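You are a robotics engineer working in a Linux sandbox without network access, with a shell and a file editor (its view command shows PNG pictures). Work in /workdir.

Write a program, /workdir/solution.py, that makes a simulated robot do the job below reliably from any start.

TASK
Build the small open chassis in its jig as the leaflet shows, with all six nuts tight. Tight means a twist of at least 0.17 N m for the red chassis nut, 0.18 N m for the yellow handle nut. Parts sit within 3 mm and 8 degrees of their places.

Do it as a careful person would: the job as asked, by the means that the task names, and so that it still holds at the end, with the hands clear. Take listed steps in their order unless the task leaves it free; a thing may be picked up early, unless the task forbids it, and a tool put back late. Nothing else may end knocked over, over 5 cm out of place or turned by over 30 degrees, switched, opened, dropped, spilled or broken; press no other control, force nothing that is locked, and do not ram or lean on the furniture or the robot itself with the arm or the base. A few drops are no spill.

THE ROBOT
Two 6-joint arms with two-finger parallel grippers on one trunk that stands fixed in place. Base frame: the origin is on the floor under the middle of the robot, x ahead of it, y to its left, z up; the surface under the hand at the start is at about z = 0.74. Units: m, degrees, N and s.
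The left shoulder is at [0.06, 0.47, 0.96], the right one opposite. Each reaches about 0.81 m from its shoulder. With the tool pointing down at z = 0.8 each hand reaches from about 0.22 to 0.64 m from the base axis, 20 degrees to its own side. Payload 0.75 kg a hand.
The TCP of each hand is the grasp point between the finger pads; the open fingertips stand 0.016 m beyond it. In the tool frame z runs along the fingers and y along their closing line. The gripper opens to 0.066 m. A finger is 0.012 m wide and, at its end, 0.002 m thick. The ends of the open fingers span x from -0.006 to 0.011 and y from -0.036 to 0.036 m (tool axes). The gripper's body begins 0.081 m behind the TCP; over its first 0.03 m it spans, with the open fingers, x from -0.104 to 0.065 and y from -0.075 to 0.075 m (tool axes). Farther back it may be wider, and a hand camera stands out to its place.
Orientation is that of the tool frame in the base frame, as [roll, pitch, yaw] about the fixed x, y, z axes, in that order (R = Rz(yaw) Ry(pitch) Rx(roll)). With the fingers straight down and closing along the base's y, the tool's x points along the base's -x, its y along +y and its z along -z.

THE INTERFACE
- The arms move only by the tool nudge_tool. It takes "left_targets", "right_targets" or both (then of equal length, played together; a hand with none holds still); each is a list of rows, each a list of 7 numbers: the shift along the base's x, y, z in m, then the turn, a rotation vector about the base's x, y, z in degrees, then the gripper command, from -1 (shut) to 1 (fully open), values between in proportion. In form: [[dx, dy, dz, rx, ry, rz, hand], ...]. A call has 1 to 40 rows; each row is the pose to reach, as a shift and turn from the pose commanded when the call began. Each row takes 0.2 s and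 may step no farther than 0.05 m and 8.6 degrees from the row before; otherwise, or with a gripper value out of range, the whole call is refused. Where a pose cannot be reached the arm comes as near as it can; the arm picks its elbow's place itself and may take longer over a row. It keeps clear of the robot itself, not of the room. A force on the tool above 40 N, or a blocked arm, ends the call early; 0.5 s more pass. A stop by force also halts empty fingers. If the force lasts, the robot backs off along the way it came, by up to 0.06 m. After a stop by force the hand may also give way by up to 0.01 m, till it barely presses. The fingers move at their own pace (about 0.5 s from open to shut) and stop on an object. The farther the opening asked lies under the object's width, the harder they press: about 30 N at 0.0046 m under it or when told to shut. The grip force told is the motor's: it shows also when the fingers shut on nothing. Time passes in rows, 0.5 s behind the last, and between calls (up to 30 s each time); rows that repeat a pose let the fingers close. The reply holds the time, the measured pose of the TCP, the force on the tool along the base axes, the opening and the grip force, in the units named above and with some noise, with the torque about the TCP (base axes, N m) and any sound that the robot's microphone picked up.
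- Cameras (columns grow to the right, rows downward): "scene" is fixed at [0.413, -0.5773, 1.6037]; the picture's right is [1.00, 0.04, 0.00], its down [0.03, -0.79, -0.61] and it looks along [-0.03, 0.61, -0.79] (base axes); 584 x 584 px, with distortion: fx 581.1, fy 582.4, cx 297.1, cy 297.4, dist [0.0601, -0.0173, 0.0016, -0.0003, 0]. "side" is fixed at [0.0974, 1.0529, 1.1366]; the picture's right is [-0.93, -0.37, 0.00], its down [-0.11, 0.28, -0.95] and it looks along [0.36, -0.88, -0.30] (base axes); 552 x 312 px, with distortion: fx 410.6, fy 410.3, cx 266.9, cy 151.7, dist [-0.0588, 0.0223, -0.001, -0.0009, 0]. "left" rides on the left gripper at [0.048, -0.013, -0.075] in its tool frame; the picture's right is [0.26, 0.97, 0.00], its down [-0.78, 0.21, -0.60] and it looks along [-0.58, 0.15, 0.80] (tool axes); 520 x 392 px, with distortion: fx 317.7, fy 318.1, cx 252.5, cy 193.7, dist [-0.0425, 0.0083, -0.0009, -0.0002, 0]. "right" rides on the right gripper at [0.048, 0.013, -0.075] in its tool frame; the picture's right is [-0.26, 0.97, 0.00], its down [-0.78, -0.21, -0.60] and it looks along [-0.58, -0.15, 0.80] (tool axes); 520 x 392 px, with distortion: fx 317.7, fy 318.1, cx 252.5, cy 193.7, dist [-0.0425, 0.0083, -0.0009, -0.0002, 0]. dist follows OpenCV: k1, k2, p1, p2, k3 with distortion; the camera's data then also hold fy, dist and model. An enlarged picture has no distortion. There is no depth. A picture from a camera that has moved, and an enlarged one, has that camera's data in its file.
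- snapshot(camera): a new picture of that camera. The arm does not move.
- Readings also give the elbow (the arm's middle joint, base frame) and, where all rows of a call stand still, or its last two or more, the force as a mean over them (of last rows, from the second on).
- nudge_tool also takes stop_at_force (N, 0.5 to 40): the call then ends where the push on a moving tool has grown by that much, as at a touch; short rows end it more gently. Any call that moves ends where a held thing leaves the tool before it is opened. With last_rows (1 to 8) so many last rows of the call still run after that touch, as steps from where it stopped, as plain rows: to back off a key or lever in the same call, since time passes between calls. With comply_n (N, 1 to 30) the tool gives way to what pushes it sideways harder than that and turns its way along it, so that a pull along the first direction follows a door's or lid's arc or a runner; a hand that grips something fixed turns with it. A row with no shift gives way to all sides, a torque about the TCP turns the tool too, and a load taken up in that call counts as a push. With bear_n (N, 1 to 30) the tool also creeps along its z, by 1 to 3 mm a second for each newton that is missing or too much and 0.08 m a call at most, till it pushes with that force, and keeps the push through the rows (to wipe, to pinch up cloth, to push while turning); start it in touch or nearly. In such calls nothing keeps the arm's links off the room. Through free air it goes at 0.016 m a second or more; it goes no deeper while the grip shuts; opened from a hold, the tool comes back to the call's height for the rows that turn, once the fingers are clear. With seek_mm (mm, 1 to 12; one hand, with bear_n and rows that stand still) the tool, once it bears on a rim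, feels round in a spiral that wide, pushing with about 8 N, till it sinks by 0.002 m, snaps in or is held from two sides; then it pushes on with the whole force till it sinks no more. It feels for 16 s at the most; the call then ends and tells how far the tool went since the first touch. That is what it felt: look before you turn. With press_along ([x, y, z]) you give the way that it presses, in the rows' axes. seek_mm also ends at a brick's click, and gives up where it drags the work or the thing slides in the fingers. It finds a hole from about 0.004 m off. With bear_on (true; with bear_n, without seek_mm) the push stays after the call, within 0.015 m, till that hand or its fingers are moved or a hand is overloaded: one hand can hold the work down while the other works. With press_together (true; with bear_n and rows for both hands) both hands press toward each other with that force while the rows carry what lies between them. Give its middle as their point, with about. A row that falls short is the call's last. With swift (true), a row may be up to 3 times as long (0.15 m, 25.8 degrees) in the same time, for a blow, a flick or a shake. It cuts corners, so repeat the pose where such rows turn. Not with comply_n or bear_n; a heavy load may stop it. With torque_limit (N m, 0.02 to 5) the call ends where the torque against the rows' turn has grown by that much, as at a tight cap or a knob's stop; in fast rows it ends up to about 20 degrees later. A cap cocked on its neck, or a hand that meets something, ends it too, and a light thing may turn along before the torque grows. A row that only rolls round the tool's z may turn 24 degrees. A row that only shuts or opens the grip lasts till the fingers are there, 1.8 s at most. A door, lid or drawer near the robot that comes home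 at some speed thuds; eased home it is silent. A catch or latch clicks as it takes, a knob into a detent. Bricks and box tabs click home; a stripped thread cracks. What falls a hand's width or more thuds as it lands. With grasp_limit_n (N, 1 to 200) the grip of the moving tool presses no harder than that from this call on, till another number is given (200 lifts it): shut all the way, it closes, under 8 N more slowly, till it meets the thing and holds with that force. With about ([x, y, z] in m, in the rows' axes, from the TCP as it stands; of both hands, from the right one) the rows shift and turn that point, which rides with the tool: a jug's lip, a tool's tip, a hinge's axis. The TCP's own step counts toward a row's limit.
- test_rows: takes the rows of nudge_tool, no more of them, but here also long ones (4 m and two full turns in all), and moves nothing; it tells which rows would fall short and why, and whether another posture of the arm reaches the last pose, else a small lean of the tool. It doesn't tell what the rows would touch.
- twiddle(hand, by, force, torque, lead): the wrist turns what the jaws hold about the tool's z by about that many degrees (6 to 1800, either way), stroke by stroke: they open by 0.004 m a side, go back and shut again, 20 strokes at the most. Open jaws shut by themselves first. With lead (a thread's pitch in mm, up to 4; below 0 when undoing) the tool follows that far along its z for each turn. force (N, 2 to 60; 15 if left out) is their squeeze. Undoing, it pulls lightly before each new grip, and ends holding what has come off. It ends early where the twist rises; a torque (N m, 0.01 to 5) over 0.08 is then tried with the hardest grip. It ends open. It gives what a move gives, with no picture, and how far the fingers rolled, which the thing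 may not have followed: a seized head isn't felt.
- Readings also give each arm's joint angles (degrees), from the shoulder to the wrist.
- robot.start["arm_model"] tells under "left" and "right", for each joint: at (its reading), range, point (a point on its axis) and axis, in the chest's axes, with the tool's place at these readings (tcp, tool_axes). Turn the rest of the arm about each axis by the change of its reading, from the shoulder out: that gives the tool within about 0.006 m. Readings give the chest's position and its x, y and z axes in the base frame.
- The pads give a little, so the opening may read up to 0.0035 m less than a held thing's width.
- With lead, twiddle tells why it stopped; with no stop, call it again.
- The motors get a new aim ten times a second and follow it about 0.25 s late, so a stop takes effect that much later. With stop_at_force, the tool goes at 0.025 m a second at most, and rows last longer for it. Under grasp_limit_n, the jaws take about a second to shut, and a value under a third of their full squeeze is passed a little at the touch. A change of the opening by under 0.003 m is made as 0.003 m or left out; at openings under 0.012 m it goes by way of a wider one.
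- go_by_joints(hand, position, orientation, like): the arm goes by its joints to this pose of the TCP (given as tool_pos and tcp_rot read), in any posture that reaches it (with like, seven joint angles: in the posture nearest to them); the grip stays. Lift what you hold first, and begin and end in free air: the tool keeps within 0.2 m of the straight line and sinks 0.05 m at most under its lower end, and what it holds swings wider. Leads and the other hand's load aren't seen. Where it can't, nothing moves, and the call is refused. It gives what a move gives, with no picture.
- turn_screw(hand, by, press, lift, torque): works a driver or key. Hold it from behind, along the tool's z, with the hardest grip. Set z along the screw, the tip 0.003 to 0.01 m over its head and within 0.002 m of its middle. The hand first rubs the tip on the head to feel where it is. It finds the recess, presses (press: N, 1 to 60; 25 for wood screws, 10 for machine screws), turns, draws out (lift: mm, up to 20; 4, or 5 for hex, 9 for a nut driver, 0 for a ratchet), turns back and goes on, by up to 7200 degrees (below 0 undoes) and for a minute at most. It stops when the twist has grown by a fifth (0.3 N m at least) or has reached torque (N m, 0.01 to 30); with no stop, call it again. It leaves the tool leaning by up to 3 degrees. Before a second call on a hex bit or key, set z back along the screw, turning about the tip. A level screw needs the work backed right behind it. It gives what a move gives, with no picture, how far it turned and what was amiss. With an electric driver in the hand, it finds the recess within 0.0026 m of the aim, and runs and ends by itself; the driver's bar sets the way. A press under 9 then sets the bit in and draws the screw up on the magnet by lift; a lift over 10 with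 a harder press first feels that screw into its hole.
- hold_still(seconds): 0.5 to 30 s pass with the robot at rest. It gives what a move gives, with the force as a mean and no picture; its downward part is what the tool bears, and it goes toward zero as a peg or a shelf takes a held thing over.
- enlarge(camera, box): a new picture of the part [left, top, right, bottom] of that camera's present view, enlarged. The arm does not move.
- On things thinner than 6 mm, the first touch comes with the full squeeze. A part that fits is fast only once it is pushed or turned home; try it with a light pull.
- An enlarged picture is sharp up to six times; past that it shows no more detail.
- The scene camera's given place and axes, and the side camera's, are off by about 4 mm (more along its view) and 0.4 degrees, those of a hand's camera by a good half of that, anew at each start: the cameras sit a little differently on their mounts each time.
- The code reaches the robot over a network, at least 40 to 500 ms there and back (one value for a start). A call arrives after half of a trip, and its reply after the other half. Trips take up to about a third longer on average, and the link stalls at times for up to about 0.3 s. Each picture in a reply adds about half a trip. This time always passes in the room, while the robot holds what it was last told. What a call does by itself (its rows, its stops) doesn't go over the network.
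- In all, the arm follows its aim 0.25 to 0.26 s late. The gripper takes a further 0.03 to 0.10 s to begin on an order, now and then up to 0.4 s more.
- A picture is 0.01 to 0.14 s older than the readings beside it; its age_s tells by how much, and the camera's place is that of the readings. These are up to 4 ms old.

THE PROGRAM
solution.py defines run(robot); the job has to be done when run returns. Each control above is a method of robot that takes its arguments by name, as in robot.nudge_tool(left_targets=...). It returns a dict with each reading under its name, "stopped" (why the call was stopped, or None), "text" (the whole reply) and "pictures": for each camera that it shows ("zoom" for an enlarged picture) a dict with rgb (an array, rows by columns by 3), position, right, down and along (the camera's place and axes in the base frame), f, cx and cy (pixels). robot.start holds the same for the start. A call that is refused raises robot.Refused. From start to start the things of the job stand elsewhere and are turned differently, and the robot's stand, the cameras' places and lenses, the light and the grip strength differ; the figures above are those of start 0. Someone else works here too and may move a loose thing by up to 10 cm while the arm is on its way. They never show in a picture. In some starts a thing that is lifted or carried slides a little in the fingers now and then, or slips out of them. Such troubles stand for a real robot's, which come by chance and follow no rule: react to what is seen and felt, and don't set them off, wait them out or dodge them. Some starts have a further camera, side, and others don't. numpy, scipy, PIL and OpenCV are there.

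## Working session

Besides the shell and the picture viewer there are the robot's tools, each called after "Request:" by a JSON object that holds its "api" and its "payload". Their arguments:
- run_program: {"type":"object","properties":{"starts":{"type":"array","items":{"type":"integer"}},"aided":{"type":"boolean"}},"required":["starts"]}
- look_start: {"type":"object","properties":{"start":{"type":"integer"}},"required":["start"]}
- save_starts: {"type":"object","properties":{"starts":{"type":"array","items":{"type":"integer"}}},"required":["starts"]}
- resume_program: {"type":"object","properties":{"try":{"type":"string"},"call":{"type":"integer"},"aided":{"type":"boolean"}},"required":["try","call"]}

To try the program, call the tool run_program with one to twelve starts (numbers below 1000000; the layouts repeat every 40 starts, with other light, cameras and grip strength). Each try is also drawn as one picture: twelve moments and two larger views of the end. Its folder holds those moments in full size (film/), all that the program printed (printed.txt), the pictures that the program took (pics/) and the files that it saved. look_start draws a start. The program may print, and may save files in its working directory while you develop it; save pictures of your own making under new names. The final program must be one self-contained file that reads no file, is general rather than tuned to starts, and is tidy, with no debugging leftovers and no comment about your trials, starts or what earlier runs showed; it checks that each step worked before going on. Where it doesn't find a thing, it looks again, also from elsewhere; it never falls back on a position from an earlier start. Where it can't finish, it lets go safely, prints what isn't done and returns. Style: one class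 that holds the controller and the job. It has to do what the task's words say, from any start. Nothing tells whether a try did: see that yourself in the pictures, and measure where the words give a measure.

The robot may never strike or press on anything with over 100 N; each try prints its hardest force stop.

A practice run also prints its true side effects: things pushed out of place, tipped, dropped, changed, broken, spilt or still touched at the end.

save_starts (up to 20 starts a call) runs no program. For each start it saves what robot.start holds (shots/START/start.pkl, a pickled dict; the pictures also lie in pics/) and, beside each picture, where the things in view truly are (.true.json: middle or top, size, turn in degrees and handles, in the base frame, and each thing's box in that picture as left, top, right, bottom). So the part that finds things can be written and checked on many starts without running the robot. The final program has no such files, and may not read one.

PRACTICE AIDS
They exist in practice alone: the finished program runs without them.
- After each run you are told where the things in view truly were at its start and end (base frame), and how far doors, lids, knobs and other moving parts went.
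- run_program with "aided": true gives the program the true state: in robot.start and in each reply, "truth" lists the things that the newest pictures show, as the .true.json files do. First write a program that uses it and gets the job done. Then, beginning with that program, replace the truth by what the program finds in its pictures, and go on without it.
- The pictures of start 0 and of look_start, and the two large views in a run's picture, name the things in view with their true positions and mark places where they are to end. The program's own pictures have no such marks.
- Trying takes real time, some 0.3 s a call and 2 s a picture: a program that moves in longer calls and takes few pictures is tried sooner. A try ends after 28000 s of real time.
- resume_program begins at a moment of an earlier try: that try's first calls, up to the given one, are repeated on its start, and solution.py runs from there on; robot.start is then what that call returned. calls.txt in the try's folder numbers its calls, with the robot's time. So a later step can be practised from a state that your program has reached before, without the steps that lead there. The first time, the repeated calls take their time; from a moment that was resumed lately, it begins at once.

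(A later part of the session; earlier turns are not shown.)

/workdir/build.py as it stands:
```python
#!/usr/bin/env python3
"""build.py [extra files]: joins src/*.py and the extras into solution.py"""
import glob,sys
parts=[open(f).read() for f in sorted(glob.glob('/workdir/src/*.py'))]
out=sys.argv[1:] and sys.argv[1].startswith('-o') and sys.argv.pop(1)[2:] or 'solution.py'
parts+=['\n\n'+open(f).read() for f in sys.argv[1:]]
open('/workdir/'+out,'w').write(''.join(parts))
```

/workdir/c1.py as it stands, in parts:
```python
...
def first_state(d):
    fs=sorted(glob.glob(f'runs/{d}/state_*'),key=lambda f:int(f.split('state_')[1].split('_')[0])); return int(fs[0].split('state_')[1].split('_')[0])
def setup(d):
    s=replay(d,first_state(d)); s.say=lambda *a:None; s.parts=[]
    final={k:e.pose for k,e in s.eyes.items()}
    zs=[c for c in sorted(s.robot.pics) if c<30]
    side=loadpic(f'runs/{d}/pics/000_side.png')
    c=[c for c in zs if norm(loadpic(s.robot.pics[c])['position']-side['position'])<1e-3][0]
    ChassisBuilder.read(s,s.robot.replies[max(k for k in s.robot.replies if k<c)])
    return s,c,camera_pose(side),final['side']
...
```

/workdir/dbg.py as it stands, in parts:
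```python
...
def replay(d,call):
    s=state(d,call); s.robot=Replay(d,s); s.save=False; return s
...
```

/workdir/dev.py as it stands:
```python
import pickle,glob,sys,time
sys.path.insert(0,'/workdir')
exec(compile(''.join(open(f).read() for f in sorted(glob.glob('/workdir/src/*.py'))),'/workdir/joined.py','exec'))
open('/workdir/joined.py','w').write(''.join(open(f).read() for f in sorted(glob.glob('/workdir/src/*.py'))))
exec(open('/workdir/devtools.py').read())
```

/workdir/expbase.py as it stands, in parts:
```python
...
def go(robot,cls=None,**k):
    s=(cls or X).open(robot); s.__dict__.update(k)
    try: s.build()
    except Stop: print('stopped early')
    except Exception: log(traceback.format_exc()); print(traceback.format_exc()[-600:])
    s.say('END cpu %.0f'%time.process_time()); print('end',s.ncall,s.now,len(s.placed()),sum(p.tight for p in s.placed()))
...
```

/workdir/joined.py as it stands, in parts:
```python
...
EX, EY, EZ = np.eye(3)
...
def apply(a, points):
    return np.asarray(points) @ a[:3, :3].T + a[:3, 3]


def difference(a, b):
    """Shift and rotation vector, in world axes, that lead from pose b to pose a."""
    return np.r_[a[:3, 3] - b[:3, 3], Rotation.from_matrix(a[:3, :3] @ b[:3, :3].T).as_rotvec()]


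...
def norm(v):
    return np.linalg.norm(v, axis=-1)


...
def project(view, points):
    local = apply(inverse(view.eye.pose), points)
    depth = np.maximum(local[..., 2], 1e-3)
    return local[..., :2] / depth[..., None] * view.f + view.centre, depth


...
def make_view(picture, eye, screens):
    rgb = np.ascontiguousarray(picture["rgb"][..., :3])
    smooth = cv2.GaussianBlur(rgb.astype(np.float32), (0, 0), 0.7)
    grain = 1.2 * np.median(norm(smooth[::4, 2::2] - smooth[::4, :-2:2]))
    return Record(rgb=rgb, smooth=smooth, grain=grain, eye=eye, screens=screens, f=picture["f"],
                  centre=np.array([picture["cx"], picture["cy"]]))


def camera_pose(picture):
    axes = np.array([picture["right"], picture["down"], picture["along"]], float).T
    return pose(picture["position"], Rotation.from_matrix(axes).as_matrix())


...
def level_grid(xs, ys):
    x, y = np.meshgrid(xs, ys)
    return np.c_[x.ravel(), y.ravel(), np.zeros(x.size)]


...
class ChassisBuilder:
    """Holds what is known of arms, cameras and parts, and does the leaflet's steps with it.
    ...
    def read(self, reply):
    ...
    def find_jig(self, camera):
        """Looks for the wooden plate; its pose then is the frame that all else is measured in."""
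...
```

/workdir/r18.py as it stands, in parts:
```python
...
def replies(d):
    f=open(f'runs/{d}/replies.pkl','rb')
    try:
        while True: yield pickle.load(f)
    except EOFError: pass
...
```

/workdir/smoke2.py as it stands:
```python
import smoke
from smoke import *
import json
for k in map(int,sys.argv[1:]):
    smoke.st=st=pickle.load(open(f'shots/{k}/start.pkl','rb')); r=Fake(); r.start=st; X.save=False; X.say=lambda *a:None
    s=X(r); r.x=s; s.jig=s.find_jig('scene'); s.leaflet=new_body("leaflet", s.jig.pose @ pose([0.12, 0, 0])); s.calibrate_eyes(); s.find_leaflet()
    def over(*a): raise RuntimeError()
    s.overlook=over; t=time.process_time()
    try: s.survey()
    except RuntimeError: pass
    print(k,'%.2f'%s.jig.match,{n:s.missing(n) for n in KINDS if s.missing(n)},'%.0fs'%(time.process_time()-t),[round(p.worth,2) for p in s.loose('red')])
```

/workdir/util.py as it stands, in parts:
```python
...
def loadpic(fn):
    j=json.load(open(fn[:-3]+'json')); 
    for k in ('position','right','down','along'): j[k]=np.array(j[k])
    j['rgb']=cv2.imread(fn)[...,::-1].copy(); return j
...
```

```bash
cd /workdir && cat > c6.py <<'E'
from c1 import *
import dbg
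for d in sys.argv[2:]:
    d=os.path.basename(d); out=[]
    for level in map(float,sys.argv[1].split(',')):
        s=replay(d,first_state(d)); s.say=lambda *a:None; true=s.jig.pose; s.parts=[]
        sc=loadpic(f'runs/{d}/pics/000_scene.png'); s.eyes['scene'].pose=camera_pose(sc)
        cs=[c for c in sorted(s.robot.pics) if c<30 and norm(loadpic(s.robot.pics[c])['position']-sc['position'])<1e-3]
        ChassisBuilder.read(s,s.robot.replies[max(k for k in s.robot.replies if k<cs[0])])
        p=loadpic(s.robot.pics[cs[0]]); v=make_view(p,Record(pose=camera_pose(p)),[])
        px,dep=project(v,apply(true,level_grid((-.03,0,.03),(-.05,0,.05))+EZ*.008)); gain=level/np.median(v.rgb[tuple(px[:,::-1].astype(int).T)],0)[2]
        def enl(**k):
            p=loadpic(s.robot.pics[s.ncall]); p['rgb']=np.clip(p['rgb']*gain,0,255).astype(np.uint8); return dict(pictures=dict(zoom=p))
        s.robot.enlarge=enl; s.ncall=cs[0]-1
        j=s.find_jig('scene'); out.append('%.2f/%.1f'%(j.match,norm(difference(j.pose,true)[:3])*1e3))
    print(d,*out,flush=True)
E
OMP_NUM_THREADS=1 python3 c6.py 70,200,225,245,270 runs/038* runs/040*
```

```text
038_start20 0.64/0.0 0.64/0.1 0.62/0.1 0.61/0.1 0.00/525.0
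038_start21 0.76/0.0 0.75/0.0 0.73/0.0 0.73/0.0 0.67/0.1
038_start22 0.64/0.1 0.64/0.2 0.62/0.2 0.59/0.2 0.53/0.1
038_start23 0.53/0.1 0.53/0.1 0.51/0.2 0.49/0.2 0.39/2.5
038_start24 0.61/0.0 0.62/0.0 0.60/0.0 0.59/0.2 0.48/0.4
038_start25 0.59/0.0 0.59/0.0 0.58/0.0 0.57/0.1 0.50/0.3
038_start26 0.73/0.0 0.73/0.0 0.71/0.0 0.70/0.0 0.61/0.2
038_start27 0.74/0.0 0.76/0.0 0.75/0.0 0.73/0.0 0.70/0.0
038_start28 0.61/0.0 0.64/0.0 0.63/0.0 0.63/0.0 0.61/0.1
038_start29 0.59/0.0 0.61/0.1 0.60/0.0 0.59/0.1 0.56/0.1
038_start30 0.67/0.0 0.68/0.0 0.67/0.0 0.67/0.0 0.66/0.0
038_start31 0.69/0.0 0.69/0.0 0.67/0.1 0.62/0.1 0.41/0.1
040_start101 0.69/0.0 0.69/0.0 0.66/0.1 0.64/0.0 0.57/0.1
040_start21 0.76/0.0 0.75/0.0 0.73/0.0 0.73/0.0 0.67/0.2
040_start60 0.52/0.0 0.52/0.1 0.51/0.2 0.46/0.4 0.00/526.4
040_start61 0.64/0.0 0.63/0.1 0.61/0.1 0.56/0.1 0.17/29.0
040_start62 0.59/0.0 0.60/0.0 0.60/0.0 0.58/0.1 0.56/0.1
040_start66 0.77/0.0 0.78/0.0 0.76/0.0 0.75/0.0 0.73/0.0
```

```bash
cd /workdir && cat > e10.py <<'E'
def run(robot):
    go(robot,MAXSET=20,TMAX=7000)
E
(OMP_NUM_THREADS=1 timeout 500 python3 smoke.py 2>&1 | tail -4 | cut -c1-150) & (sleep 3; OMP_NUM_THREADS=1 timeout 500 python3 smoke2.py 21 2>&1 | tail); wait; python3 build.py devtools.py expbase.py e10.py
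```

```text
21 0.32 {'foot': 2, 'cross': 2, 'upright': 1} 19s [np.float64(0.76), np.float64(0.76), np.float64(0.74), np.float64(0.72)]
1174  2001s INSPECT red 2
RuntimeError a part is no longer in its place
  76   250s   travel left [-46.0 25.6 61.6 8.1 101.4 42.4] [0.0 0.0 0.0 0.0 0.0 0.0] 0.0s
RuntimeError enough [('upright', False), ('foot', True), ('foot', True), ('foot', True), ('foot', True), ('long', True), ('long', True)]
```

Request:
{"api": "run_program", "payload": {"starts": [62,66,63,64,65,67,68,69,70,71,100,102]}}

```text
start 62: the program ran to its end; ended at 3094 s after 1866 calls; force stops 0; side effects: none; picture: runs/041_start62/film.png
truly, at the start (base frame, m): chassis foot middle [0.248, 0.008, 0.773], turned -19.0 degrees; chassis foot middle [0.211, 0.133, 0.773], turned -56.0 degrees; chassis foot middle [0.241, 0.062, 0.773], turned -62.0 degrees; chassis foot middle [0.286, -0.191, 0.773], turned -166.0 degrees; long black rail middle [0.218, 0.366, 0.755], turned 85.0 degrees; black cross rail middle [0.403, 0.4, 0.791], turned 12.0 degrees; silver upright middle [0.277, 0.371, 0.77], turned -38.0 degrees; blue board carrier middle [0.311, -0.13, 0.748], turned 9.0 degrees; long black rail middle [0.361, 0.313, 0.755], turned 6.0 degrees; black cross rail middle [0.385, 0.491, 0.791], turned -32.0 degrees; silver upright middle [0.229, 0.211, 0.77], turned 50.0 degrees; blue board carrier middle [0.487, -0.18, 0.748], turned 162.0 degrees; orange carrying handle middle [0.317, -0.052, 0.758], turned -9.0 degrees; red chassis nut middle [0.34, -0.329, 0.747], turned 7.0 degrees; red chassis nut middle [0.294, -0.269, 0.747], turned 26.0 degrees; red chassis nut middle [0.541, -0.254, 0.747], turned -23.0 degrees
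truly, at the end (base frame, m): chassis foot middle [0.32, 0.01, 0.781], turned -92.0 degrees; chassis foot middle [0.32, 0.19, 0.781], turned 88.0 degrees; chassis foot middle [0.44, 0.19, 0.781], turned 178.0 degrees; chassis foot middle [0.44, 0.01, 0.781], turned -92.0 degrees; long black rail middle [0.321, 0.1, 0.778], turned -90.0 degrees; black cross rail middle [0.38, 0.01, 0.834], turned 0.0 degrees; silver upright middle [0.381, 0.009, 0.833], turned -90.0 degrees; blue board carrier middle [0.381, 0.134, 0.791], turned 180.0 degrees; long black rail middle [0.44, 0.099, 0.778], turned -90.0 degrees; black cross rail middle [0.381, 0.189, 0.834], turned 0.0 degrees; silver upright middle [0.381, 0.19, 0.833], turned 90.0 degrees; blue board carrier middle [0.38, 0.065, 0.791], turned 180.0 degrees; orange carrying handle middle [0.381, 0.099, 0.881], turned -90.0 degrees; red chassis nut middle [0.44, 0.19, 0.81], turned -40.0 degrees; red chassis nut middle [0.32, 0.19, 0.81], turned 168.0 degrees; red chassis nut middle [0.44, 0.01, 0.81], turned -9.0 degrees
The chassis is built and its six nuts are tight.
end 1866 3093.9 19 6

start 66: the program ran to its end; ended at 2956 s after 1956 calls; force stops 0; side effects: none; picture: runs/041_start66/film.png
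truly, at the start (base frame, m): chassis foot middle [0.294, 0.344, 0.773], turned 139.0 degrees; chassis foot middle [0.24, -0.355, 0.773], turned 33.0 degrees; chassis foot middle [0.287, -0.171, 0.773], turned 169.0 degrees; chassis foot middle [0.396, -0.323, 0.773], turned -134.0 degrees; long black rail middle [0.405, 0.058, 0.755], turned 4.0 degrees; black cross rail middle [0.441, 0.193, 0.791], turned 9.0 degrees; silver upright middle [0.276, 0.007, 0.77], turned 29.0 degrees; blue board carrier middle [0.579, -0.529, 0.748], turned 77.0 degrees; long black rail middle [0.322, 0.117, 0.755], turned 1.0 degrees; black cross rail middle [0.485, 0.267, 0.791], turned -17.0 degrees; silver upright middle [0.308, 0.297, 0.77], turned 164.0 degrees; blue board carrier middle [0.415, -0.546, 0.748], turned -3.0 degrees; orange carrying handle middle [0.327, -0.265, 0.758], turned -5.0 degrees; red chassis nut middle [0.43, -0.431, 0.747], turned -97.0 degrees; red chassis nut middle [0.601, -0.374, 0.747], turned -114.0 degrees; red chassis nut middle [0.309, -0.354, 0.747], turned 22.0 degrees
truly, at the end (base frame, m): chassis foot middle [0.37, -0.19, 0.781], turned -2.0 degrees; chassis foot middle [0.49, -0.19, 0.781], turned 88.0 degrees; chassis foot middle [0.49, -0.01, 0.781], turned 179.0 degrees; chassis foot middle [0.37, -0.01, 0.781], turned -92.0 degrees; long black rail middle [0.489, -0.101, 0.778], turned 90.0 degrees; black cross rail middle [0.43, -0.01, 0.834], turned 0.0 degrees; silver upright middle [0.43, -0.01, 0.833], turned 90.0 degrees; blue board carrier middle [0.43, -0.135, 0.791], turned 0.0 degrees; long black rail middle [0.37, -0.1, 0.778], turned -90.0 degrees; black cross rail middle [0.431, -0.191, 0.834], turned -180.0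 degrees; silver upright middle [0.43, -0.191, 0.833], turned 0.0 degrees; blue board carrier middle [0.43, -0.065, 0.791], turned 0.0 degrees; orange carrying handle middle [0.429, -0.1, 0.881], turned 90.0 degrees; red chassis nut middle [0.37, -0.19, 0.81], turned -119.0 degrees; red chassis nut middle [0.49, -0.01, 0.81], turned -95.0 degrees; red chassis nut middle [0.49, -0.19, 0.81], turned 4.0 degrees
The chassis is built and its six nuts are tight.
end 1956 2955.6 19 6

start 63: the program ran to its end; ended at 4290 s after 2395 calls; force stops 0; side effects: none; picture: runs/041_start63/film.png
truly, at the start (base frame, m): chassis foot middle [0.376, 0.109, 0.773], turned -13.0 degrees; chassis foot middle [0.351, 0.206, 0.773], turned -66.0 degrees; chassis foot middle [0.375, -0.022, 0.773], turned -74.0 degrees; chassis foot middle [0.439, -0.387, 0.773], turned -67.0 degrees; long black rail middle [0.487, 0.153, 0.755], turned -1.0 degrees; black cross rail middle [0.507, 0.308, 0.791], turned -2.0 degrees; silver upright middle [0.67, 0.25, 0.77], turned 101.0 degrees; blue board carrier middle [0.525, -0.272, 0.748], turned 7.0 degrees; long black rail middle [0.506, 0.223, 0.755], turned 17.0 degrees; black cross rail middle [0.598, 0.369, 0.791], turned -9.0 degrees; silver upright middle [0.372, 0.419, 0.77], turned -92.0 degrees; blue board carrier middle [0.578, -0.389, 0.748], turned -92.0 degrees; orange carrying handle middle [0.501, -0.178, 0.758], turned 5.0 degrees; red chassis nut middle [0.344, -0.306, 0.747], turned 62.0 degrees; red chassis nut middle [0.693, -0.318, 0.747], turned -74.0 degrees; red chassis nut middle [0.415, -0.248, 0.747], turned -132.0 degrees
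truly, at the end (base frame, m): chassis foot middle [0.59, 0.09, 0.781], turned -1.0 degrees; chassis foot middle [0.47, 0.09, 0.781], turned -1.0 degrees; chassis foot middle [0.59, -0.09, 0.781], turned -91.0 degrees; chassis foot middle [0.47, -0.09, 0.781], turned -91.0 degrees; long black rail middle [0.59, -0.001, 0.778], turned -89.0 degrees; black cross rail middle [0.53, 0.089, 0.834], turned 0.0 degrees; silver upright middle [0.53, 0.089, 0.833], turned 90.0 degrees; blue board carrier middle [0.531, -0.035, 0.791], turned 0.0 degrees; long black rail middle [0.471, -0.001, 0.778], turned -90.0 degrees; black cross rail middle [0.531, -0.09, 0.834], turned -180.0 degrees; silver upright middle [0.531, -0.091, 0.833], turned 180.0 degrees; blue board carrier middle [0.531, 0.035, 0.791], turned 180.0 degrees; orange carrying handle middle [0.531, 0.0, 0.881], turned 90.0 degrees; red chassis nut middle [0.47, 0.09, 0.81], turned 4.0 degrees; red chassis nut middle [0.59, -0.09, 0.81], turned -54.0 degrees; red chassis nut middle [0.59, 0.09, 0.81], turned -137.0 degrees
314 549s the hand's camera does not see the long rail
The chassis is built and its six nuts are tight.
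end 2395 4289.4 19 6

start 64: the program ran to its end; ended at 3879 s after 2055 calls; force stops 0; side effects: none; picture: runs/041_start64/film.png
truly, at the start (base frame, m): chassis foot middle [0.26, -0.11, 0.773], turned 119.0 degrees; chassis foot middle [0.275, 0.073, 0.773], turned -48.0 degrees; chassis foot middle [0.279, -0.055, 0.773], turned 80.0 degrees; chassis foot middle [0.371, -0.358, 0.773], turned -158.0 degrees; long black rail middle [0.422, 0.252, 0.755], turned -174.0 degrees; black cross rail middle [0.413, 0.333, 0.791], turned 1.0 degrees; silver upright middle [0.229, 0.229, 0.77], turned -121.0 degrees; blue board carrier middle [0.396, -0.169, 0.748], turned -172.0 degrees; long black rail middle [0.386, 0.495, 0.755], turned 18.0 degrees; black cross rail middle [0.533, 0.419, 0.791], turned 1.0 degrees; silver upright middle [0.249, 0.167, 0.77], turned 61.0 degrees; blue board carrier middle [0.363, -0.458, 0.748], turned 0.0 degrees; orange carrying handle middle [0.425, -0.108, 0.758], turned 7.0 degrees; red chassis nut middle [0.511, -0.215, 0.747], turned 151.0 degrees; red chassis nut middle [0.309, -0.227, 0.747], turned -90.0 degrees; red chassis nut middle [0.263, -0.22, 0.747], turned 116.0 degrees
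truly, at the end (base frame, m): chassis foot middle [0.37, 0.14, 0.781], turned 178.0 degrees; chassis foot middle [0.49, 0.14, 0.781], turned -2.0 degrees; chassis foot middle [0.49, -0.04, 0.781], turned 89.0 degrees; chassis foot middle [0.37, -0.04, 0.781], turned -92.0 degrees; long black rail middle [0.491, 0.049, 0.778], turned -90.0 degrees; black cross rail middle [0.431, 0.139, 0.834], turned 0.0 degrees; silver upright middle [0.43, 0.14, 0.833], turned -90.0 degrees; blue board carrier middle [0.43, 0.016, 0.791], turned 180.0 degrees; long black rail middle [0.37, 0.05, 0.778], turned -90.0 degrees; black cross rail middle [0.431, -0.04, 0.834], turned 0.0 degrees; silver upright middle [0.431, -0.041, 0.833], turned 90.0 degrees; blue board carrier middle [0.43, 0.084, 0.791], turned 180.0 degrees; orange carrying handle middle [0.431, 0.05, 0.881], turned 90.0 degrees; red chassis nut middle [0.49, -0.04, 0.81], turned 146.0 degrees; red chassis nut middle [0.37, 0.14, 0.81], turned -160.0 degrees; red chassis nut middle [0.49, 0.14, 0.81], turned 135.0 degrees
307 581s stopped in row 6 (left hand): the held thing left the tool; the commanded pose is now the measured one
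361 695s the hand's camera does not see the long rail
The chassis is built and its six nuts are tight.
end 2055 3878.7 19 6

start 65: the program ran to its end; ended at 4910 s after 2382 calls; force stops 0; side effects: none; picture: runs/041_start65/film.png
truly, at the start (base frame, m): chassis foot middle [0.334, 0.34, 0.773], turned -66.0 degrees; chassis foot middle [0.291, -0.075, 0.773], turned -28.0 degrees; chassis foot middle [0.362, 0.085, 0.773], turned 153.0 degrees; chassis foot middle [0.35, 0.156, 0.773], turned 45.0 degrees; long black rail middle [0.408, 0.247, 0.755], turned 3.0 degrees; black cross rail middle [0.505, 0.346, 0.791], turned 13.0 degrees; silver upright middle [0.565, 0.435, 0.77], turned -48.0 degrees; blue board carrier middle [0.379, -0.187, 0.748], turned 0.0 degrees; long black rail middle [0.582, 0.294, 0.755], turned -179.0 degrees; black cross rail middle [0.453, 0.43, 0.791], turned 15.0 degrees; silver upright middle [0.311, 0.099, 0.77], turned 61.0 degrees; blue board carrier middle [0.648, -0.237, 0.748], turned -165.0 degrees; orange carrying handle middle [0.48, -0.126, 0.758], turned -8.0 degrees; red chassis nut middle [0.742, -0.32, 0.747], turned -104.0 degrees; red chassis nut middle [0.515, -0.185, 0.747], turned 28.0 degrees; red chassis nut middle [0.429, -0.289, 0.747], turned 75.0 degrees
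truly, at the end (base frame, m): chassis foot middle [0.42, 0.14, 0.781], turned -92.0 degrees; chassis foot middle [0.42, -0.04, 0.781], turned -2.0 degrees; chassis foot middle [0.54, -0.04, 0.781], turned 90.0 degrees; chassis foot middle [0.54, 0.14, 0.781], turned 88.0 degrees; long black rail middle [0.54, 0.05, 0.778], turned -90.0 degrees; black cross rail middle [0.48, -0.04, 0.834], turned 0.0 degrees; silver upright middle [0.481, -0.041, 0.833], turned -90.0 degrees; blue board carrier middle [0.481, 0.084, 0.791], turned -180.0 degrees; long black rail middle [0.421, 0.05, 0.778], turned 90.0 degrees; black cross rail middle [0.48, 0.14, 0.834], turned 0.0 degrees; silver upright middle [0.481, 0.139, 0.833], turned 90.0 degrees; blue board carrier middle [0.481, 0.016, 0.791], turned -180.0 degrees; orange carrying handle middle [0.48, 0.05, 0.881], turned 90.0 degrees; red chassis nut middle [0.42, -0.04, 0.81], turned -101.0 degrees; red chassis nut middle [0.54, -0.04, 0.81], turned 29.0 degrees; red chassis nut middle [0.54, 0.14, 0.81], turned 68.0 degrees
200 436s stopped in row 1 (left hand): the held thing left the tool; the commanded pose is now the measured one
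216 495s the hand's camera does not see the foot
1138 2397s stopped in row 5 (right hand): the held thing left the tool; the commanded pose is now the measured one
1662 3425s stopped in row 4 (right hand): the held thing left the tool; the commanded pose is now the measured one
The chassis is built and its six nuts are tight.
end 2382 4910.0 19 6

start 67: the program ran to its end; ended at 3865 s after 2049 calls; force stops 0; side effects: none; picture: runs/041_start67/film.png
truly, at the start (base frame, m): chassis foot middle [0.321, 0.53, 0.773], turned -149.0 degrees; chassis foot middle [0.296, 0.22, 0.773], turned 25.0 degrees; chassis foot middle [0.322, -0.101, 0.773], turned 118.0 degrees; chassis foot middle [0.326, 0.114, 0.773], turned -159.0 degrees; long black rail middle [0.387, 0.32, 0.755], turned 11.0 degrees; black cross rail middle [0.462, 0.457, 0.791], turned 2.0 degrees; silver upright middle [0.561, 0.318, 0.77], turned 66.0 degrees; blue board carrier middle [0.47, -0.059, 0.748], turned -2.0 degrees; long black rail middle [0.472, 0.384, 0.755], turned 1.0 degrees; black cross rail middle [0.629, 0.474, 0.791], turned 1.0 degrees; silver upright middle [0.554, 0.564, 0.77], turned -138.0 degrees; blue board carrier middle [0.512, -0.113, 0.748], turned 13.0 degrees; orange carrying handle middle [0.445, -0.018, 0.758], turned -179.0 degrees; red chassis nut middle [0.63, -0.153, 0.747], turned 12.0 degrees; red chassis nut middle [0.293, -0.235, 0.747], turned 170.0 degrees; red chassis nut middle [0.671, -0.199, 0.747], turned 1.0 degrees
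truly, at the end (base frame, m): chassis foot middle [0.42, 0.24, 0.781], turned 178.0 degrees; chassis foot middle [0.54, 0.24, 0.781], turned 88.0 degrees; chassis foot middle [0.54, 0.06, 0.781], turned 180.0 degrees; chassis foot middle [0.42, 0.06, 0.781], turned 178.0 degrees; long black rail middle [0.539, 0.149, 0.778], turned -90.0 degrees; black cross rail middle [0.479, 0.24, 0.834], turned -1.0 degrees; silver upright middle [0.481, 0.06, 0.833], turned 90.0 degrees; blue board carrier middle [0.48, 0.114, 0.791], turned 0.0 degrees; long black rail middle [0.42, 0.149, 0.778], turned -90.0 degrees; black cross rail middle [0.48, 0.06, 0.834], turned 0.0 degrees; silver upright middle [0.48, 0.241, 0.833], turned 180.0 degrees; blue board carrier middle [0.48, 0.183, 0.791], turned 0.0 degrees; orange carrying handle middle [0.481, 0.149, 0.881], turned 90.0 degrees; red chassis nut middle [0.42, 0.24, 0.81], turned 46.0 degrees; red chassis nut middle [0.54, 0.24, 0.81], turned -162.0 degrees; red chassis nut middle [0.54, 0.06, 0.81], turned 21.0 degrees
1331 2464s the hand's camera does not see the board carrier
1352 2542s stopped in row 4 (left hand): the held thing left the tool; the commanded pose is now the measured one
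The chassis is built and its six nuts are tight.
end 2049 3864.7 19 6

start 68: the program ran to its end; ended at 3794 s after 2149 calls; force stops 0; side effects: none; picture: runs/041_start68/film.png
truly, at the start (base frame, m): chassis foot middle [0.409, 0.565, 0.773], turned -48.0 degrees; chassis foot middle [0.293, 0.166, 0.773], turned 98.0 degrees; chassis foot middle [0.274, 0.047, 0.773], turned 123.0 degrees; chassis foot middle [0.318, -0.209, 0.773], turned 51.0 degrees; long black rail middle [0.401, 0.25, 0.755], turned 178.0 degrees; black cross rail middle [0.453, 0.4, 0.791], turned -3.0 degrees; silver upright middle [0.262, 0.428, 0.77], turned -163.0 degrees; blue board carrier middle [0.455, -0.088, 0.748], turned 12.0 degrees; long black rail middle [0.343, 0.342, 0.755], turned -173.0 degrees; black cross rail middle [0.478, 0.464, 0.791], turned -4.0 degrees; silver upright middle [0.332, 0.523, 0.77], turned 107.0 degrees; blue board carrier middle [0.497, -0.167, 0.748], turned 6.0 degrees; orange carrying handle middle [0.295, -0.363, 0.758], turned 60.0 degrees; red chassis nut middle [0.267, -0.025, 0.747], turned 66.0 degrees; red chassis nut middle [0.496, -0.252, 0.747], turned 110.0 degrees; red chassis nut middle [0.381, -0.149, 0.747], turned 91.0 degrees
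truly, at the end (base frame, m): chassis foot middle [0.49, 0.19, 0.781], turned -92.0 degrees; chassis foot middle [0.37, 0.01, 0.781], turned 88.0 degrees; chassis foot middle [0.49, 0.01, 0.781], turned 179.0 degrees; chassis foot middle [0.37, 0.19, 0.781], turned 178.0 degrees; long black rail middle [0.369, 0.1, 0.778], turned 90.0 degrees; black cross rail middle [0.429, 0.01, 0.834], turned -1.0 degrees; silver upright middle [0.43, 0.009, 0.833], turned 179.0 degrees; blue board carrier middle [0.43, 0.065, 0.791], turned 0.0 degrees; long black rail middle [0.49, 0.099, 0.778], turned 90.0 degrees; black cross rail middle [0.43, 0.189, 0.834], turned 0.0 degrees; silver upright middle [0.43, 0.19, 0.833], turned 90.0 degrees; blue board carrier middle [0.43, 0.134, 0.791], turned 180.0 degrees; orange carrying handle middle [0.431, 0.099, 0.881], turned 90.0 degrees; red chassis nut middle [0.49, 0.01, 0.81], turned 84.0 degrees; red chassis nut middle [0.49, 0.19, 0.81], turned 166.0 degrees; red chassis nut middle [0.37, 0.01, 0.81], turned 76.0 degrees
1485 2553s stopped in row 17 (right hand): the held thing left the tool; the commanded pose is now the measured one
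1549 2697s stopped in row 5 (left hand): the held thing left the tool; the commanded pose is now the measured one
The chassis is built and its six nuts are tight.
end 2149 3793.7 19 6

start 69: the program ran to its end; ended at 3413 s after 2329 calls; force stops 0; side effects: none; picture: runs/041_start69/film.png
truly, at the start (base frame, m): chassis foot middle [0.343, 0.382, 0.773], turned 47.0 degrees; chassis foot middle [0.296, 0.039, 0.773], turned 173.0 degrees; chassis foot middle [0.386, -0.297, 0.773], turned -19.0 degrees; chassis foot middle [0.294, -0.149, 0.773], turned -160.0 degrees; long black rail middle [0.468, 0.216, 0.755], turned -4.0 degrees; black cross rail middle [0.595, 0.337, 0.791], turned 23.0 degrees; silver upright middle [0.403, 0.419, 0.77], turned -162.0 degrees; blue board carrier middle [0.497, -0.179, 0.748], turned -6.0 degrees; long black rail middle [0.373, 0.288, 0.755], turned -9.0 degrees; black cross rail middle [0.554, 0.434, 0.791], turned -12.0 degrees; silver upright middle [0.466, 0.537, 0.77], turned -135.0 degrees; blue board carrier middle [0.584, -0.286, 0.748], turned -177.0 degrees; orange carrying handle middle [0.409, -0.106, 0.758], turned 0.0 degrees; red chassis nut middle [0.315, -0.239, 0.747], turned 102.0 degrees; red chassis nut middle [0.311, -0.041, 0.747], turned -44.0 degrees; red chassis nut middle [0.312, -0.332, 0.747], turned 129.0 degrees
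truly, at the end (base frame, m): chassis foot middle [0.54, 0.14, 0.781], turned 88.0 degrees; chassis foot middle [0.54, -0.04, 0.781], turned 179.0 degrees; chassis foot middle [0.42, 0.14, 0.781], turned 88.0 degrees; chassis foot middle [0.42, -0.04, 0.781], turned -92.0 degrees; long black rail middle [0.54, 0.05, 0.778], turned -89.0 degrees; black cross rail middle [0.481, -0.041, 0.834], turned 0.0 degrees; silver upright middle [0.481, 0.139, 0.833], turned 180.0 degrees; blue board carrier middle [0.481, 0.084, 0.791], turned -180.0 degrees; long black rail middle [0.421, 0.049, 0.778], turned -90.0 degrees; black cross rail middle [0.481, 0.14, 0.834], turned 0.0 degrees; silver upright middle [0.481, -0.04, 0.833], turned 180.0 degrees; blue board carrier middle [0.481, 0.015, 0.791], turned -180.0 degrees; orange carrying handle middle [0.481, 0.05, 0.881], turned 90.0 degrees; red chassis nut middle [0.42, -0.04, 0.81], turned 85.0 degrees; red chassis nut middle [0.54, -0.04, 0.81], turned -74.0 degrees; red chassis nut middle [0.54, 0.14, 0.81], turned 173.0 degrees
The chassis is built and its six nuts are tight.
end 2329 3413.4 19 6

start 70: the program ran to its end; ended at 3857 s after 2196 calls; force stops 0; side effects: none; picture: runs/041_start70/film.png
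truly, at the start (base frame, m): chassis foot middle [0.312, 0.35, 0.773], turned 143.0 degrees; chassis foot middle [0.332, -0.09, 0.773], turned 133.0 degrees; chassis foot middle [0.303, 0.068, 0.773], turned -134.0 degrees; chassis foot middle [0.494, -0.278, 0.773], turned -84.0 degrees; long black rail middle [0.397, 0.151, 0.755], turned 0.0 degrees; black cross rail middle [0.502, 0.295, 0.791], turned -2.0 degrees; silver upright middle [0.366, 0.328, 0.77], turned -21.0 degrees; blue board carrier middle [0.601, -0.268, 0.748], turned 173.0 degrees; long black rail middle [0.372, 0.237, 0.755], turned 4.0 degrees; black cross rail middle [0.604, 0.368, 0.791], turned 19.0 degrees; silver upright middle [0.344, 0.396, 0.77], turned 71.0 degrees; blue board carrier middle [0.34, -0.437, 0.748], turned -178.0 degrees; orange carrying handle middle [0.458, -0.189, 0.758], turned -174.0 degrees; red chassis nut middle [0.418, -0.268, 0.747], turned -108.0 degrees; red chassis nut middle [0.633, -0.377, 0.747], turned 4.0 degrees; red chassis nut middle [0.379, -0.325, 0.747], turned -136.0 degrees
truly, at the end (base frame, m): chassis foot middle [0.42, 0.09, 0.781], turned 88.0 degrees; chassis foot middle [0.54, -0.09, 0.781], turned 89.0 degrees; chassis foot middle [0.54, 0.09, 0.781], turned -92.0 degrees; chassis foot middle [0.42, -0.09, 0.781], turned -2.0 degrees; long black rail middle [0.54, -0.001, 0.778], turned -90.0 degrees; black cross rail middle [0.481, -0.091, 0.834], turned -180.0 degrees; silver upright middle [0.481, -0.09, 0.833], turned -90.0 degrees; blue board carrier middle [0.48, -0.035, 0.791], turned 180.0 degrees; long black rail middle [0.421, -0.001, 0.778], turned -90.0 degrees; black cross rail middle [0.48, 0.09, 0.834],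 turned -1.0 degrees; silver upright middle [0.48, 0.089, 0.833], turned 90.0 degrees; blue board carrier middle [0.48, 0.034, 0.791], turned 0.0 degrees; orange carrying handle middle [0.481, 0.0, 0.881], turned -90.0 degrees; red chassis nut middle [0.42, -0.09, 0.81], turned -95.0 degrees; red chassis nut middle [0.54, -0.09, 0.81], turned 42.0 degrees; red chassis nut middle [0.54, 0.09, 0.81], turned -144.0 degrees
771 1354s the hand's camera does not see the red nut
The chassis is built and its six nuts are tight.
end 2196 3856.5 19 6

start 71: the program ran to its end; ended at 3276 s after 2071 calls; force stops 0; side effects: none; picture: runs/041_start71/film.png
truly, at the start (base frame, m): chassis foot middle [0.292, 0.084, 0.773], turned -63.0 degrees; chassis foot middle [0.275, 0.293, 0.773], turned -37.0 degrees; chassis foot middle [0.246, 0.163, 0.773], turned 153.0 degrees; chassis foot middle [0.336, -0.257, 0.773], turned 43.0 degrees; long black rail middle [0.39, 0.184, 0.755], turned -2.0 degrees; black cross rail middle [0.548, 0.3, 0.791], turned 8.0 degrees; silver upright middle [0.401, 0.416, 0.77], turned -126.0 degrees; blue board carrier middle [0.289, -0.283, 0.748], turned -91.0 degrees; long black rail middle [0.421, 0.239, 0.755], turned -1.0 degrees; black cross rail middle [0.336, 0.355, 0.791], turned -17.0 degrees; silver upright middle [0.452, 0.14, 0.77], turned -164.0 degrees; blue board carrier middle [0.46, -0.221, 0.748], turned -116.0 degrees; orange carrying handle middle [0.602, -0.418, 0.758], turned -61.0 degrees; red chassis nut middle [0.383, -0.343, 0.747], turned 160.0 degrees; red chassis nut middle [0.289, -0.392, 0.747], turned -53.0 degrees; red chassis nut middle [0.384, -0.167, 0.747], turned 168.0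 degrees
truly, at the end (base frame, m): chassis foot middle [0.49, 0.09, 0.781], turned -1.0 degrees; chassis foot middle [0.37, 0.09, 0.781], turned -92.0 degrees; chassis foot middle [0.49, -0.09, 0.781], turned -2.0 degrees; long black rail middle [0.371, -0.001, 0.778], turned -90.0 degrees; black cross rail middle [0.429, 0.089, 0.834], turned 0.0 degrees; silver upright middle [0.43, 0.089, 0.833], turned -90.0 degrees; blue board carrier middle [0.43, -0.036, 0.791], turned -180.0 degrees; long black rail middle [0.49, -0.001, 0.778], turned -90.0 degrees; black cross rail middle [0.431, -0.091, 0.834], turned -180.0 degrees; silver upright middle [0.431, -0.09, 0.833], turned -90.0 degrees; blue board carrier middle [0.43, 0.035, 0.791], turned -180.0 degrees; orange carrying handle middle [0.431, 0.0, 0.881], turned 90.0 degrees; red chassis nut middle [0.49, -0.09, 0.81], turned 146.0 degrees; red chassis nut middle [0.37, -0.09, 0.81], turned -84.0 degrees; red chassis nut middle [0.37, 0.09, 0.81], turned 147.0 degrees; red chassis nut middle [0.49, 0.09, 0.81], turned 142.0 degrees
1242 1978s the hand's camera does not see the red nut
1451 2298s a board carrier is not to be found
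1470 2387s the board carrier is not where it was
The chassis is built and its six nuts are tight.
end 2071 3276.1 19 6

start 100: the program ran to its end; ended at 2641 s after 1809 calls; force stops 0; side effects: none; picture: runs/041_start100/film.png
truly, at the start (base frame, m): chassis foot middle [0.233, 0.184, 0.773], turned 26.0 degrees; chassis foot middle [0.252, 0.323, 0.773], turned -146.0 degrees; chassis foot middle [0.244, -0.032, 0.773], turned -180.0 degrees; chassis foot middle [0.205, -0.108, 0.773], turned 146.0 degrees; long black rail middle [0.327, 0.228, 0.755], turned 0.0 degrees; black cross rail middle [0.465, 0.347, 0.791], turned -13.0 degrees; silver upright middle [0.22, 0.069, 0.77], turned -168.0 degrees; blue board carrier middle [0.389, -0.184, 0.748], turned -10.0 degrees; long black rail middle [0.404, 0.288, 0.755], turned 1.0 degrees; black cross rail middle [0.373, 0.423, 0.791], turned 1.0 degrees; silver upright middle [0.374, 0.542, 0.77], turned 128.0 degrees; blue board carrier middle [0.388, -0.254, 0.748], turned 16.0 degrees; orange carrying handle middle [0.366, -0.121, 0.758], turned -8.0 degrees; red chassis nut middle [0.618, -0.234, 0.747], turned 115.0 degrees; red chassis nut middle [0.244, -0.206, 0.747], turned -33.0 degrees; red chassis nut middle [0.501, -0.339, 0.747], turned -19.0 degrees
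truly, at the end (base frame, m): chassis foot middle [0.32, -0.04, 0.781], turned 88.0 degrees; chassis foot middle [0.44, 0.14, 0.781], turned 178.0 degrees; chassis foot middle [0.44, -0.04, 0.781], turned 89.0 degrees; chassis foot middle [0.32, 0.14, 0.781], turned -2.0 degrees; long black rail middle [0.321, 0.049, 0.778], turned -90.0 degrees; black cross rail middle [0.381, -0.04, 0.834], turned 0.0 degrees; silver upright middle [0.381, 0.139, 0.833], turned -180.0 degrees; blue board carrier middle [0.381, 0.085, 0.791], turned 0.0 degrees; long black rail middle [0.441, 0.05, 0.778], turned -90.0 degrees; black cross rail middle [0.38, 0.139, 0.834], turned 0.0 degrees; silver upright middle [0.381, -0.04, 0.833], turned 0.0 degrees; blue board carrier middle [0.38, 0.015, 0.791], turned 0.0 degrees; orange carrying handle middle [0.381, 0.05, 0.881], turned 90.0 degrees; red chassis nut middle [0.44, 0.14, 0.81], turned 95.0 degrees; red chassis nut middle [0.32, 0.14, 0.81], turned -102.0 degrees; red chassis nut middle [0.44, -0.04, 0.81], turned -9.0 degrees
63 202s the foot has left the right hand
The chassis is built and its six nuts are tight.
end 1809 2640.5 19 6

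start 102: the program ran to its end; ended at 3108 s after 1893 calls; force stops 0; side effects: none; picture: runs/041_start102/film.png
truly, at the start (base frame, m): chassis foot middle [0.248, 0.008, 0.773], turned -19.0 degrees; chassis foot middle [0.211, 0.133, 0.773], turned -56.0 degrees; chassis foot middle [0.241, 0.062, 0.773], turned -62.0 degrees; chassis foot middle [0.286, -0.191, 0.773], turned -166.0 degrees; long black rail middle [0.218, 0.366, 0.755], turned 85.0 degrees; black cross rail middle [0.403, 0.4, 0.791], turned 12.0 degrees; silver upright middle [0.277, 0.371, 0.77], turned -38.0 degrees; blue board carrier middle [0.311, -0.13, 0.748], turned 9.0 degrees; long black rail middle [0.361, 0.313, 0.755], turned 6.0 degrees; black cross rail middle [0.385, 0.491, 0.791], turned -32.0 degrees; silver upright middle [0.229, 0.211, 0.77], turned 50.0 degrees; blue board carrier middle [0.487, -0.18, 0.748], turned 162.0 degrees; orange carrying handle middle [0.317, -0.052, 0.758], turned -9.0 degrees; red chassis nut middle [0.34, -0.329, 0.747], turned 7.0 degrees; red chassis nut middle [0.294, -0.269, 0.747], turned 26.0 degrees; red chassis nut middle [0.541, -0.254, 0.747], turned -23.0 degrees
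truly, at the end (base frame, m): chassis foot middle [0.32, 0.01, 0.781], turned 88.0 degrees; chassis foot middle [0.32, 0.19, 0.781], turned -92.0 degrees; chassis foot middle [0.44, 0.19, 0.781], turned 178.0 degrees; chassis foot middle [0.44, 0.01, 0.781], turned 178.0 degrees; long black rail middle [0.32, 0.099, 0.778], turned 90.0 degrees; black cross rail middle [0.38, 0.009, 0.834], turned 0.0 degrees; silver upright middle [0.38, 0.009, 0.833], turned -90.0 degrees; blue board carrier middle [0.38, 0.134, 0.791], turned 180.0 degrees; long black rail middle [0.439, 0.099, 0.778], turned -90.0 degrees; black cross rail middle [0.38, 0.189, 0.834], turned 0.0 degrees; silver upright middle [0.38, 0.19, 0.833], turned 90.0 degrees; blue board carrier middle [0.38, 0.065, 0.791], turned 180.0 degrees; orange carrying handle middle [0.381, 0.098, 0.881], turned -90.0 degrees; red chassis nut middle [0.32, 0.19, 0.81], turned 127.0 degrees; red chassis nut middle [0.44, 0.19, 0.81], turned 59.0 degrees; red chassis nut middle [0.44, 0.01, 0.81], turned -25.0 degrees
The chassis is built and its six nuts are tight.
end 1893 3107.7 19 6
```

```bash
cd /workdir && ls && wc -l src/*.py && cat build.py
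```

```text
__pycache__
a1.py
build.py
c1.py
c2.py
c3.py
c4.py
c5.py
c6.py
cal1.py
cal2.py
cal3.py
dbg.py
dev.py
devtools.py
dimfit.py
dimparts.py
dims.py
dimshapes.py
dimviews.pkl
e10.py
e11.py
e12.py
e13.py
e14.py
e15.py
e16.py
e17.py
e18.py
ed.py
exp1.py
exp2.py
exp3.py
exp4.py
exp5.py
exp6.py
exp7.py
exp8.py
exp9.py
expbase.py
fing.py
j0.py
jigs.pkl
joined.py
kin0.py
lag1.py
lag2.py
lag3.py
lag4.py
lag5.py
lag6.py
lf.sh
lg.sh
n1.py
n2.py
n3.py
o1.py
p1.py
p2.py
p3.py
p4.py
p5.py
p6.py
p7.py
p8.py
pics
pulls.py
q1.py
q2.py
r1.py
r10.py
r11.py
r12.py
r13.py
r14.py
r15.py
r16.py
r17.py
r18.py
r19.py
r2.py
r3.py
r4.py
r5.py
r6.py
r7.py
r8.py
r9.py
rect.py
runs
s1.py
s2.py
s3.py
s4.py
s5.py
shots
sk.py
smoke.py
smoke2.py
solution.py
src
src_old1
src_old2
src_old3
src_old4
src_old5
src_old6
src_spin
st.py
start0
t1.py
t2.py
t3.py
util.py
v1.py
v2.py
v3.py
    87 src/a_geom.py
   133 src/b_shapes.py
   196 src/c_parts.py
   260 src/d_vision.py
    99 src/d_vision2.py
   202 src/e_arm.py
   240 src/f1_motion.py
   132 src/f2_seeing.py
   177 src/f2b_survey.py
   202 src/f3_planning.py
   314 src/f4_handling.py
   142 src/f5_nuts.py
   110 src/f6_job.py
  2294 total
#!/usr/bin/env python3
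"""build.py [extra files]: joins src/*.py and the extras into solution.py"""
import glob,sys
parts=[open(f).read() for f in sorted(glob.glob('/workdir/src/*.py'))]
out=sys.argv[1:] and sys.argv[1].startswith('-o') and sys.argv.pop(1)[2:] or 'solution.py'
parts+=['\n\n'+open(f).read() for f in sys.argv[1:]]
open('/workdir/'+out,'w').write(''.join(parts))
```

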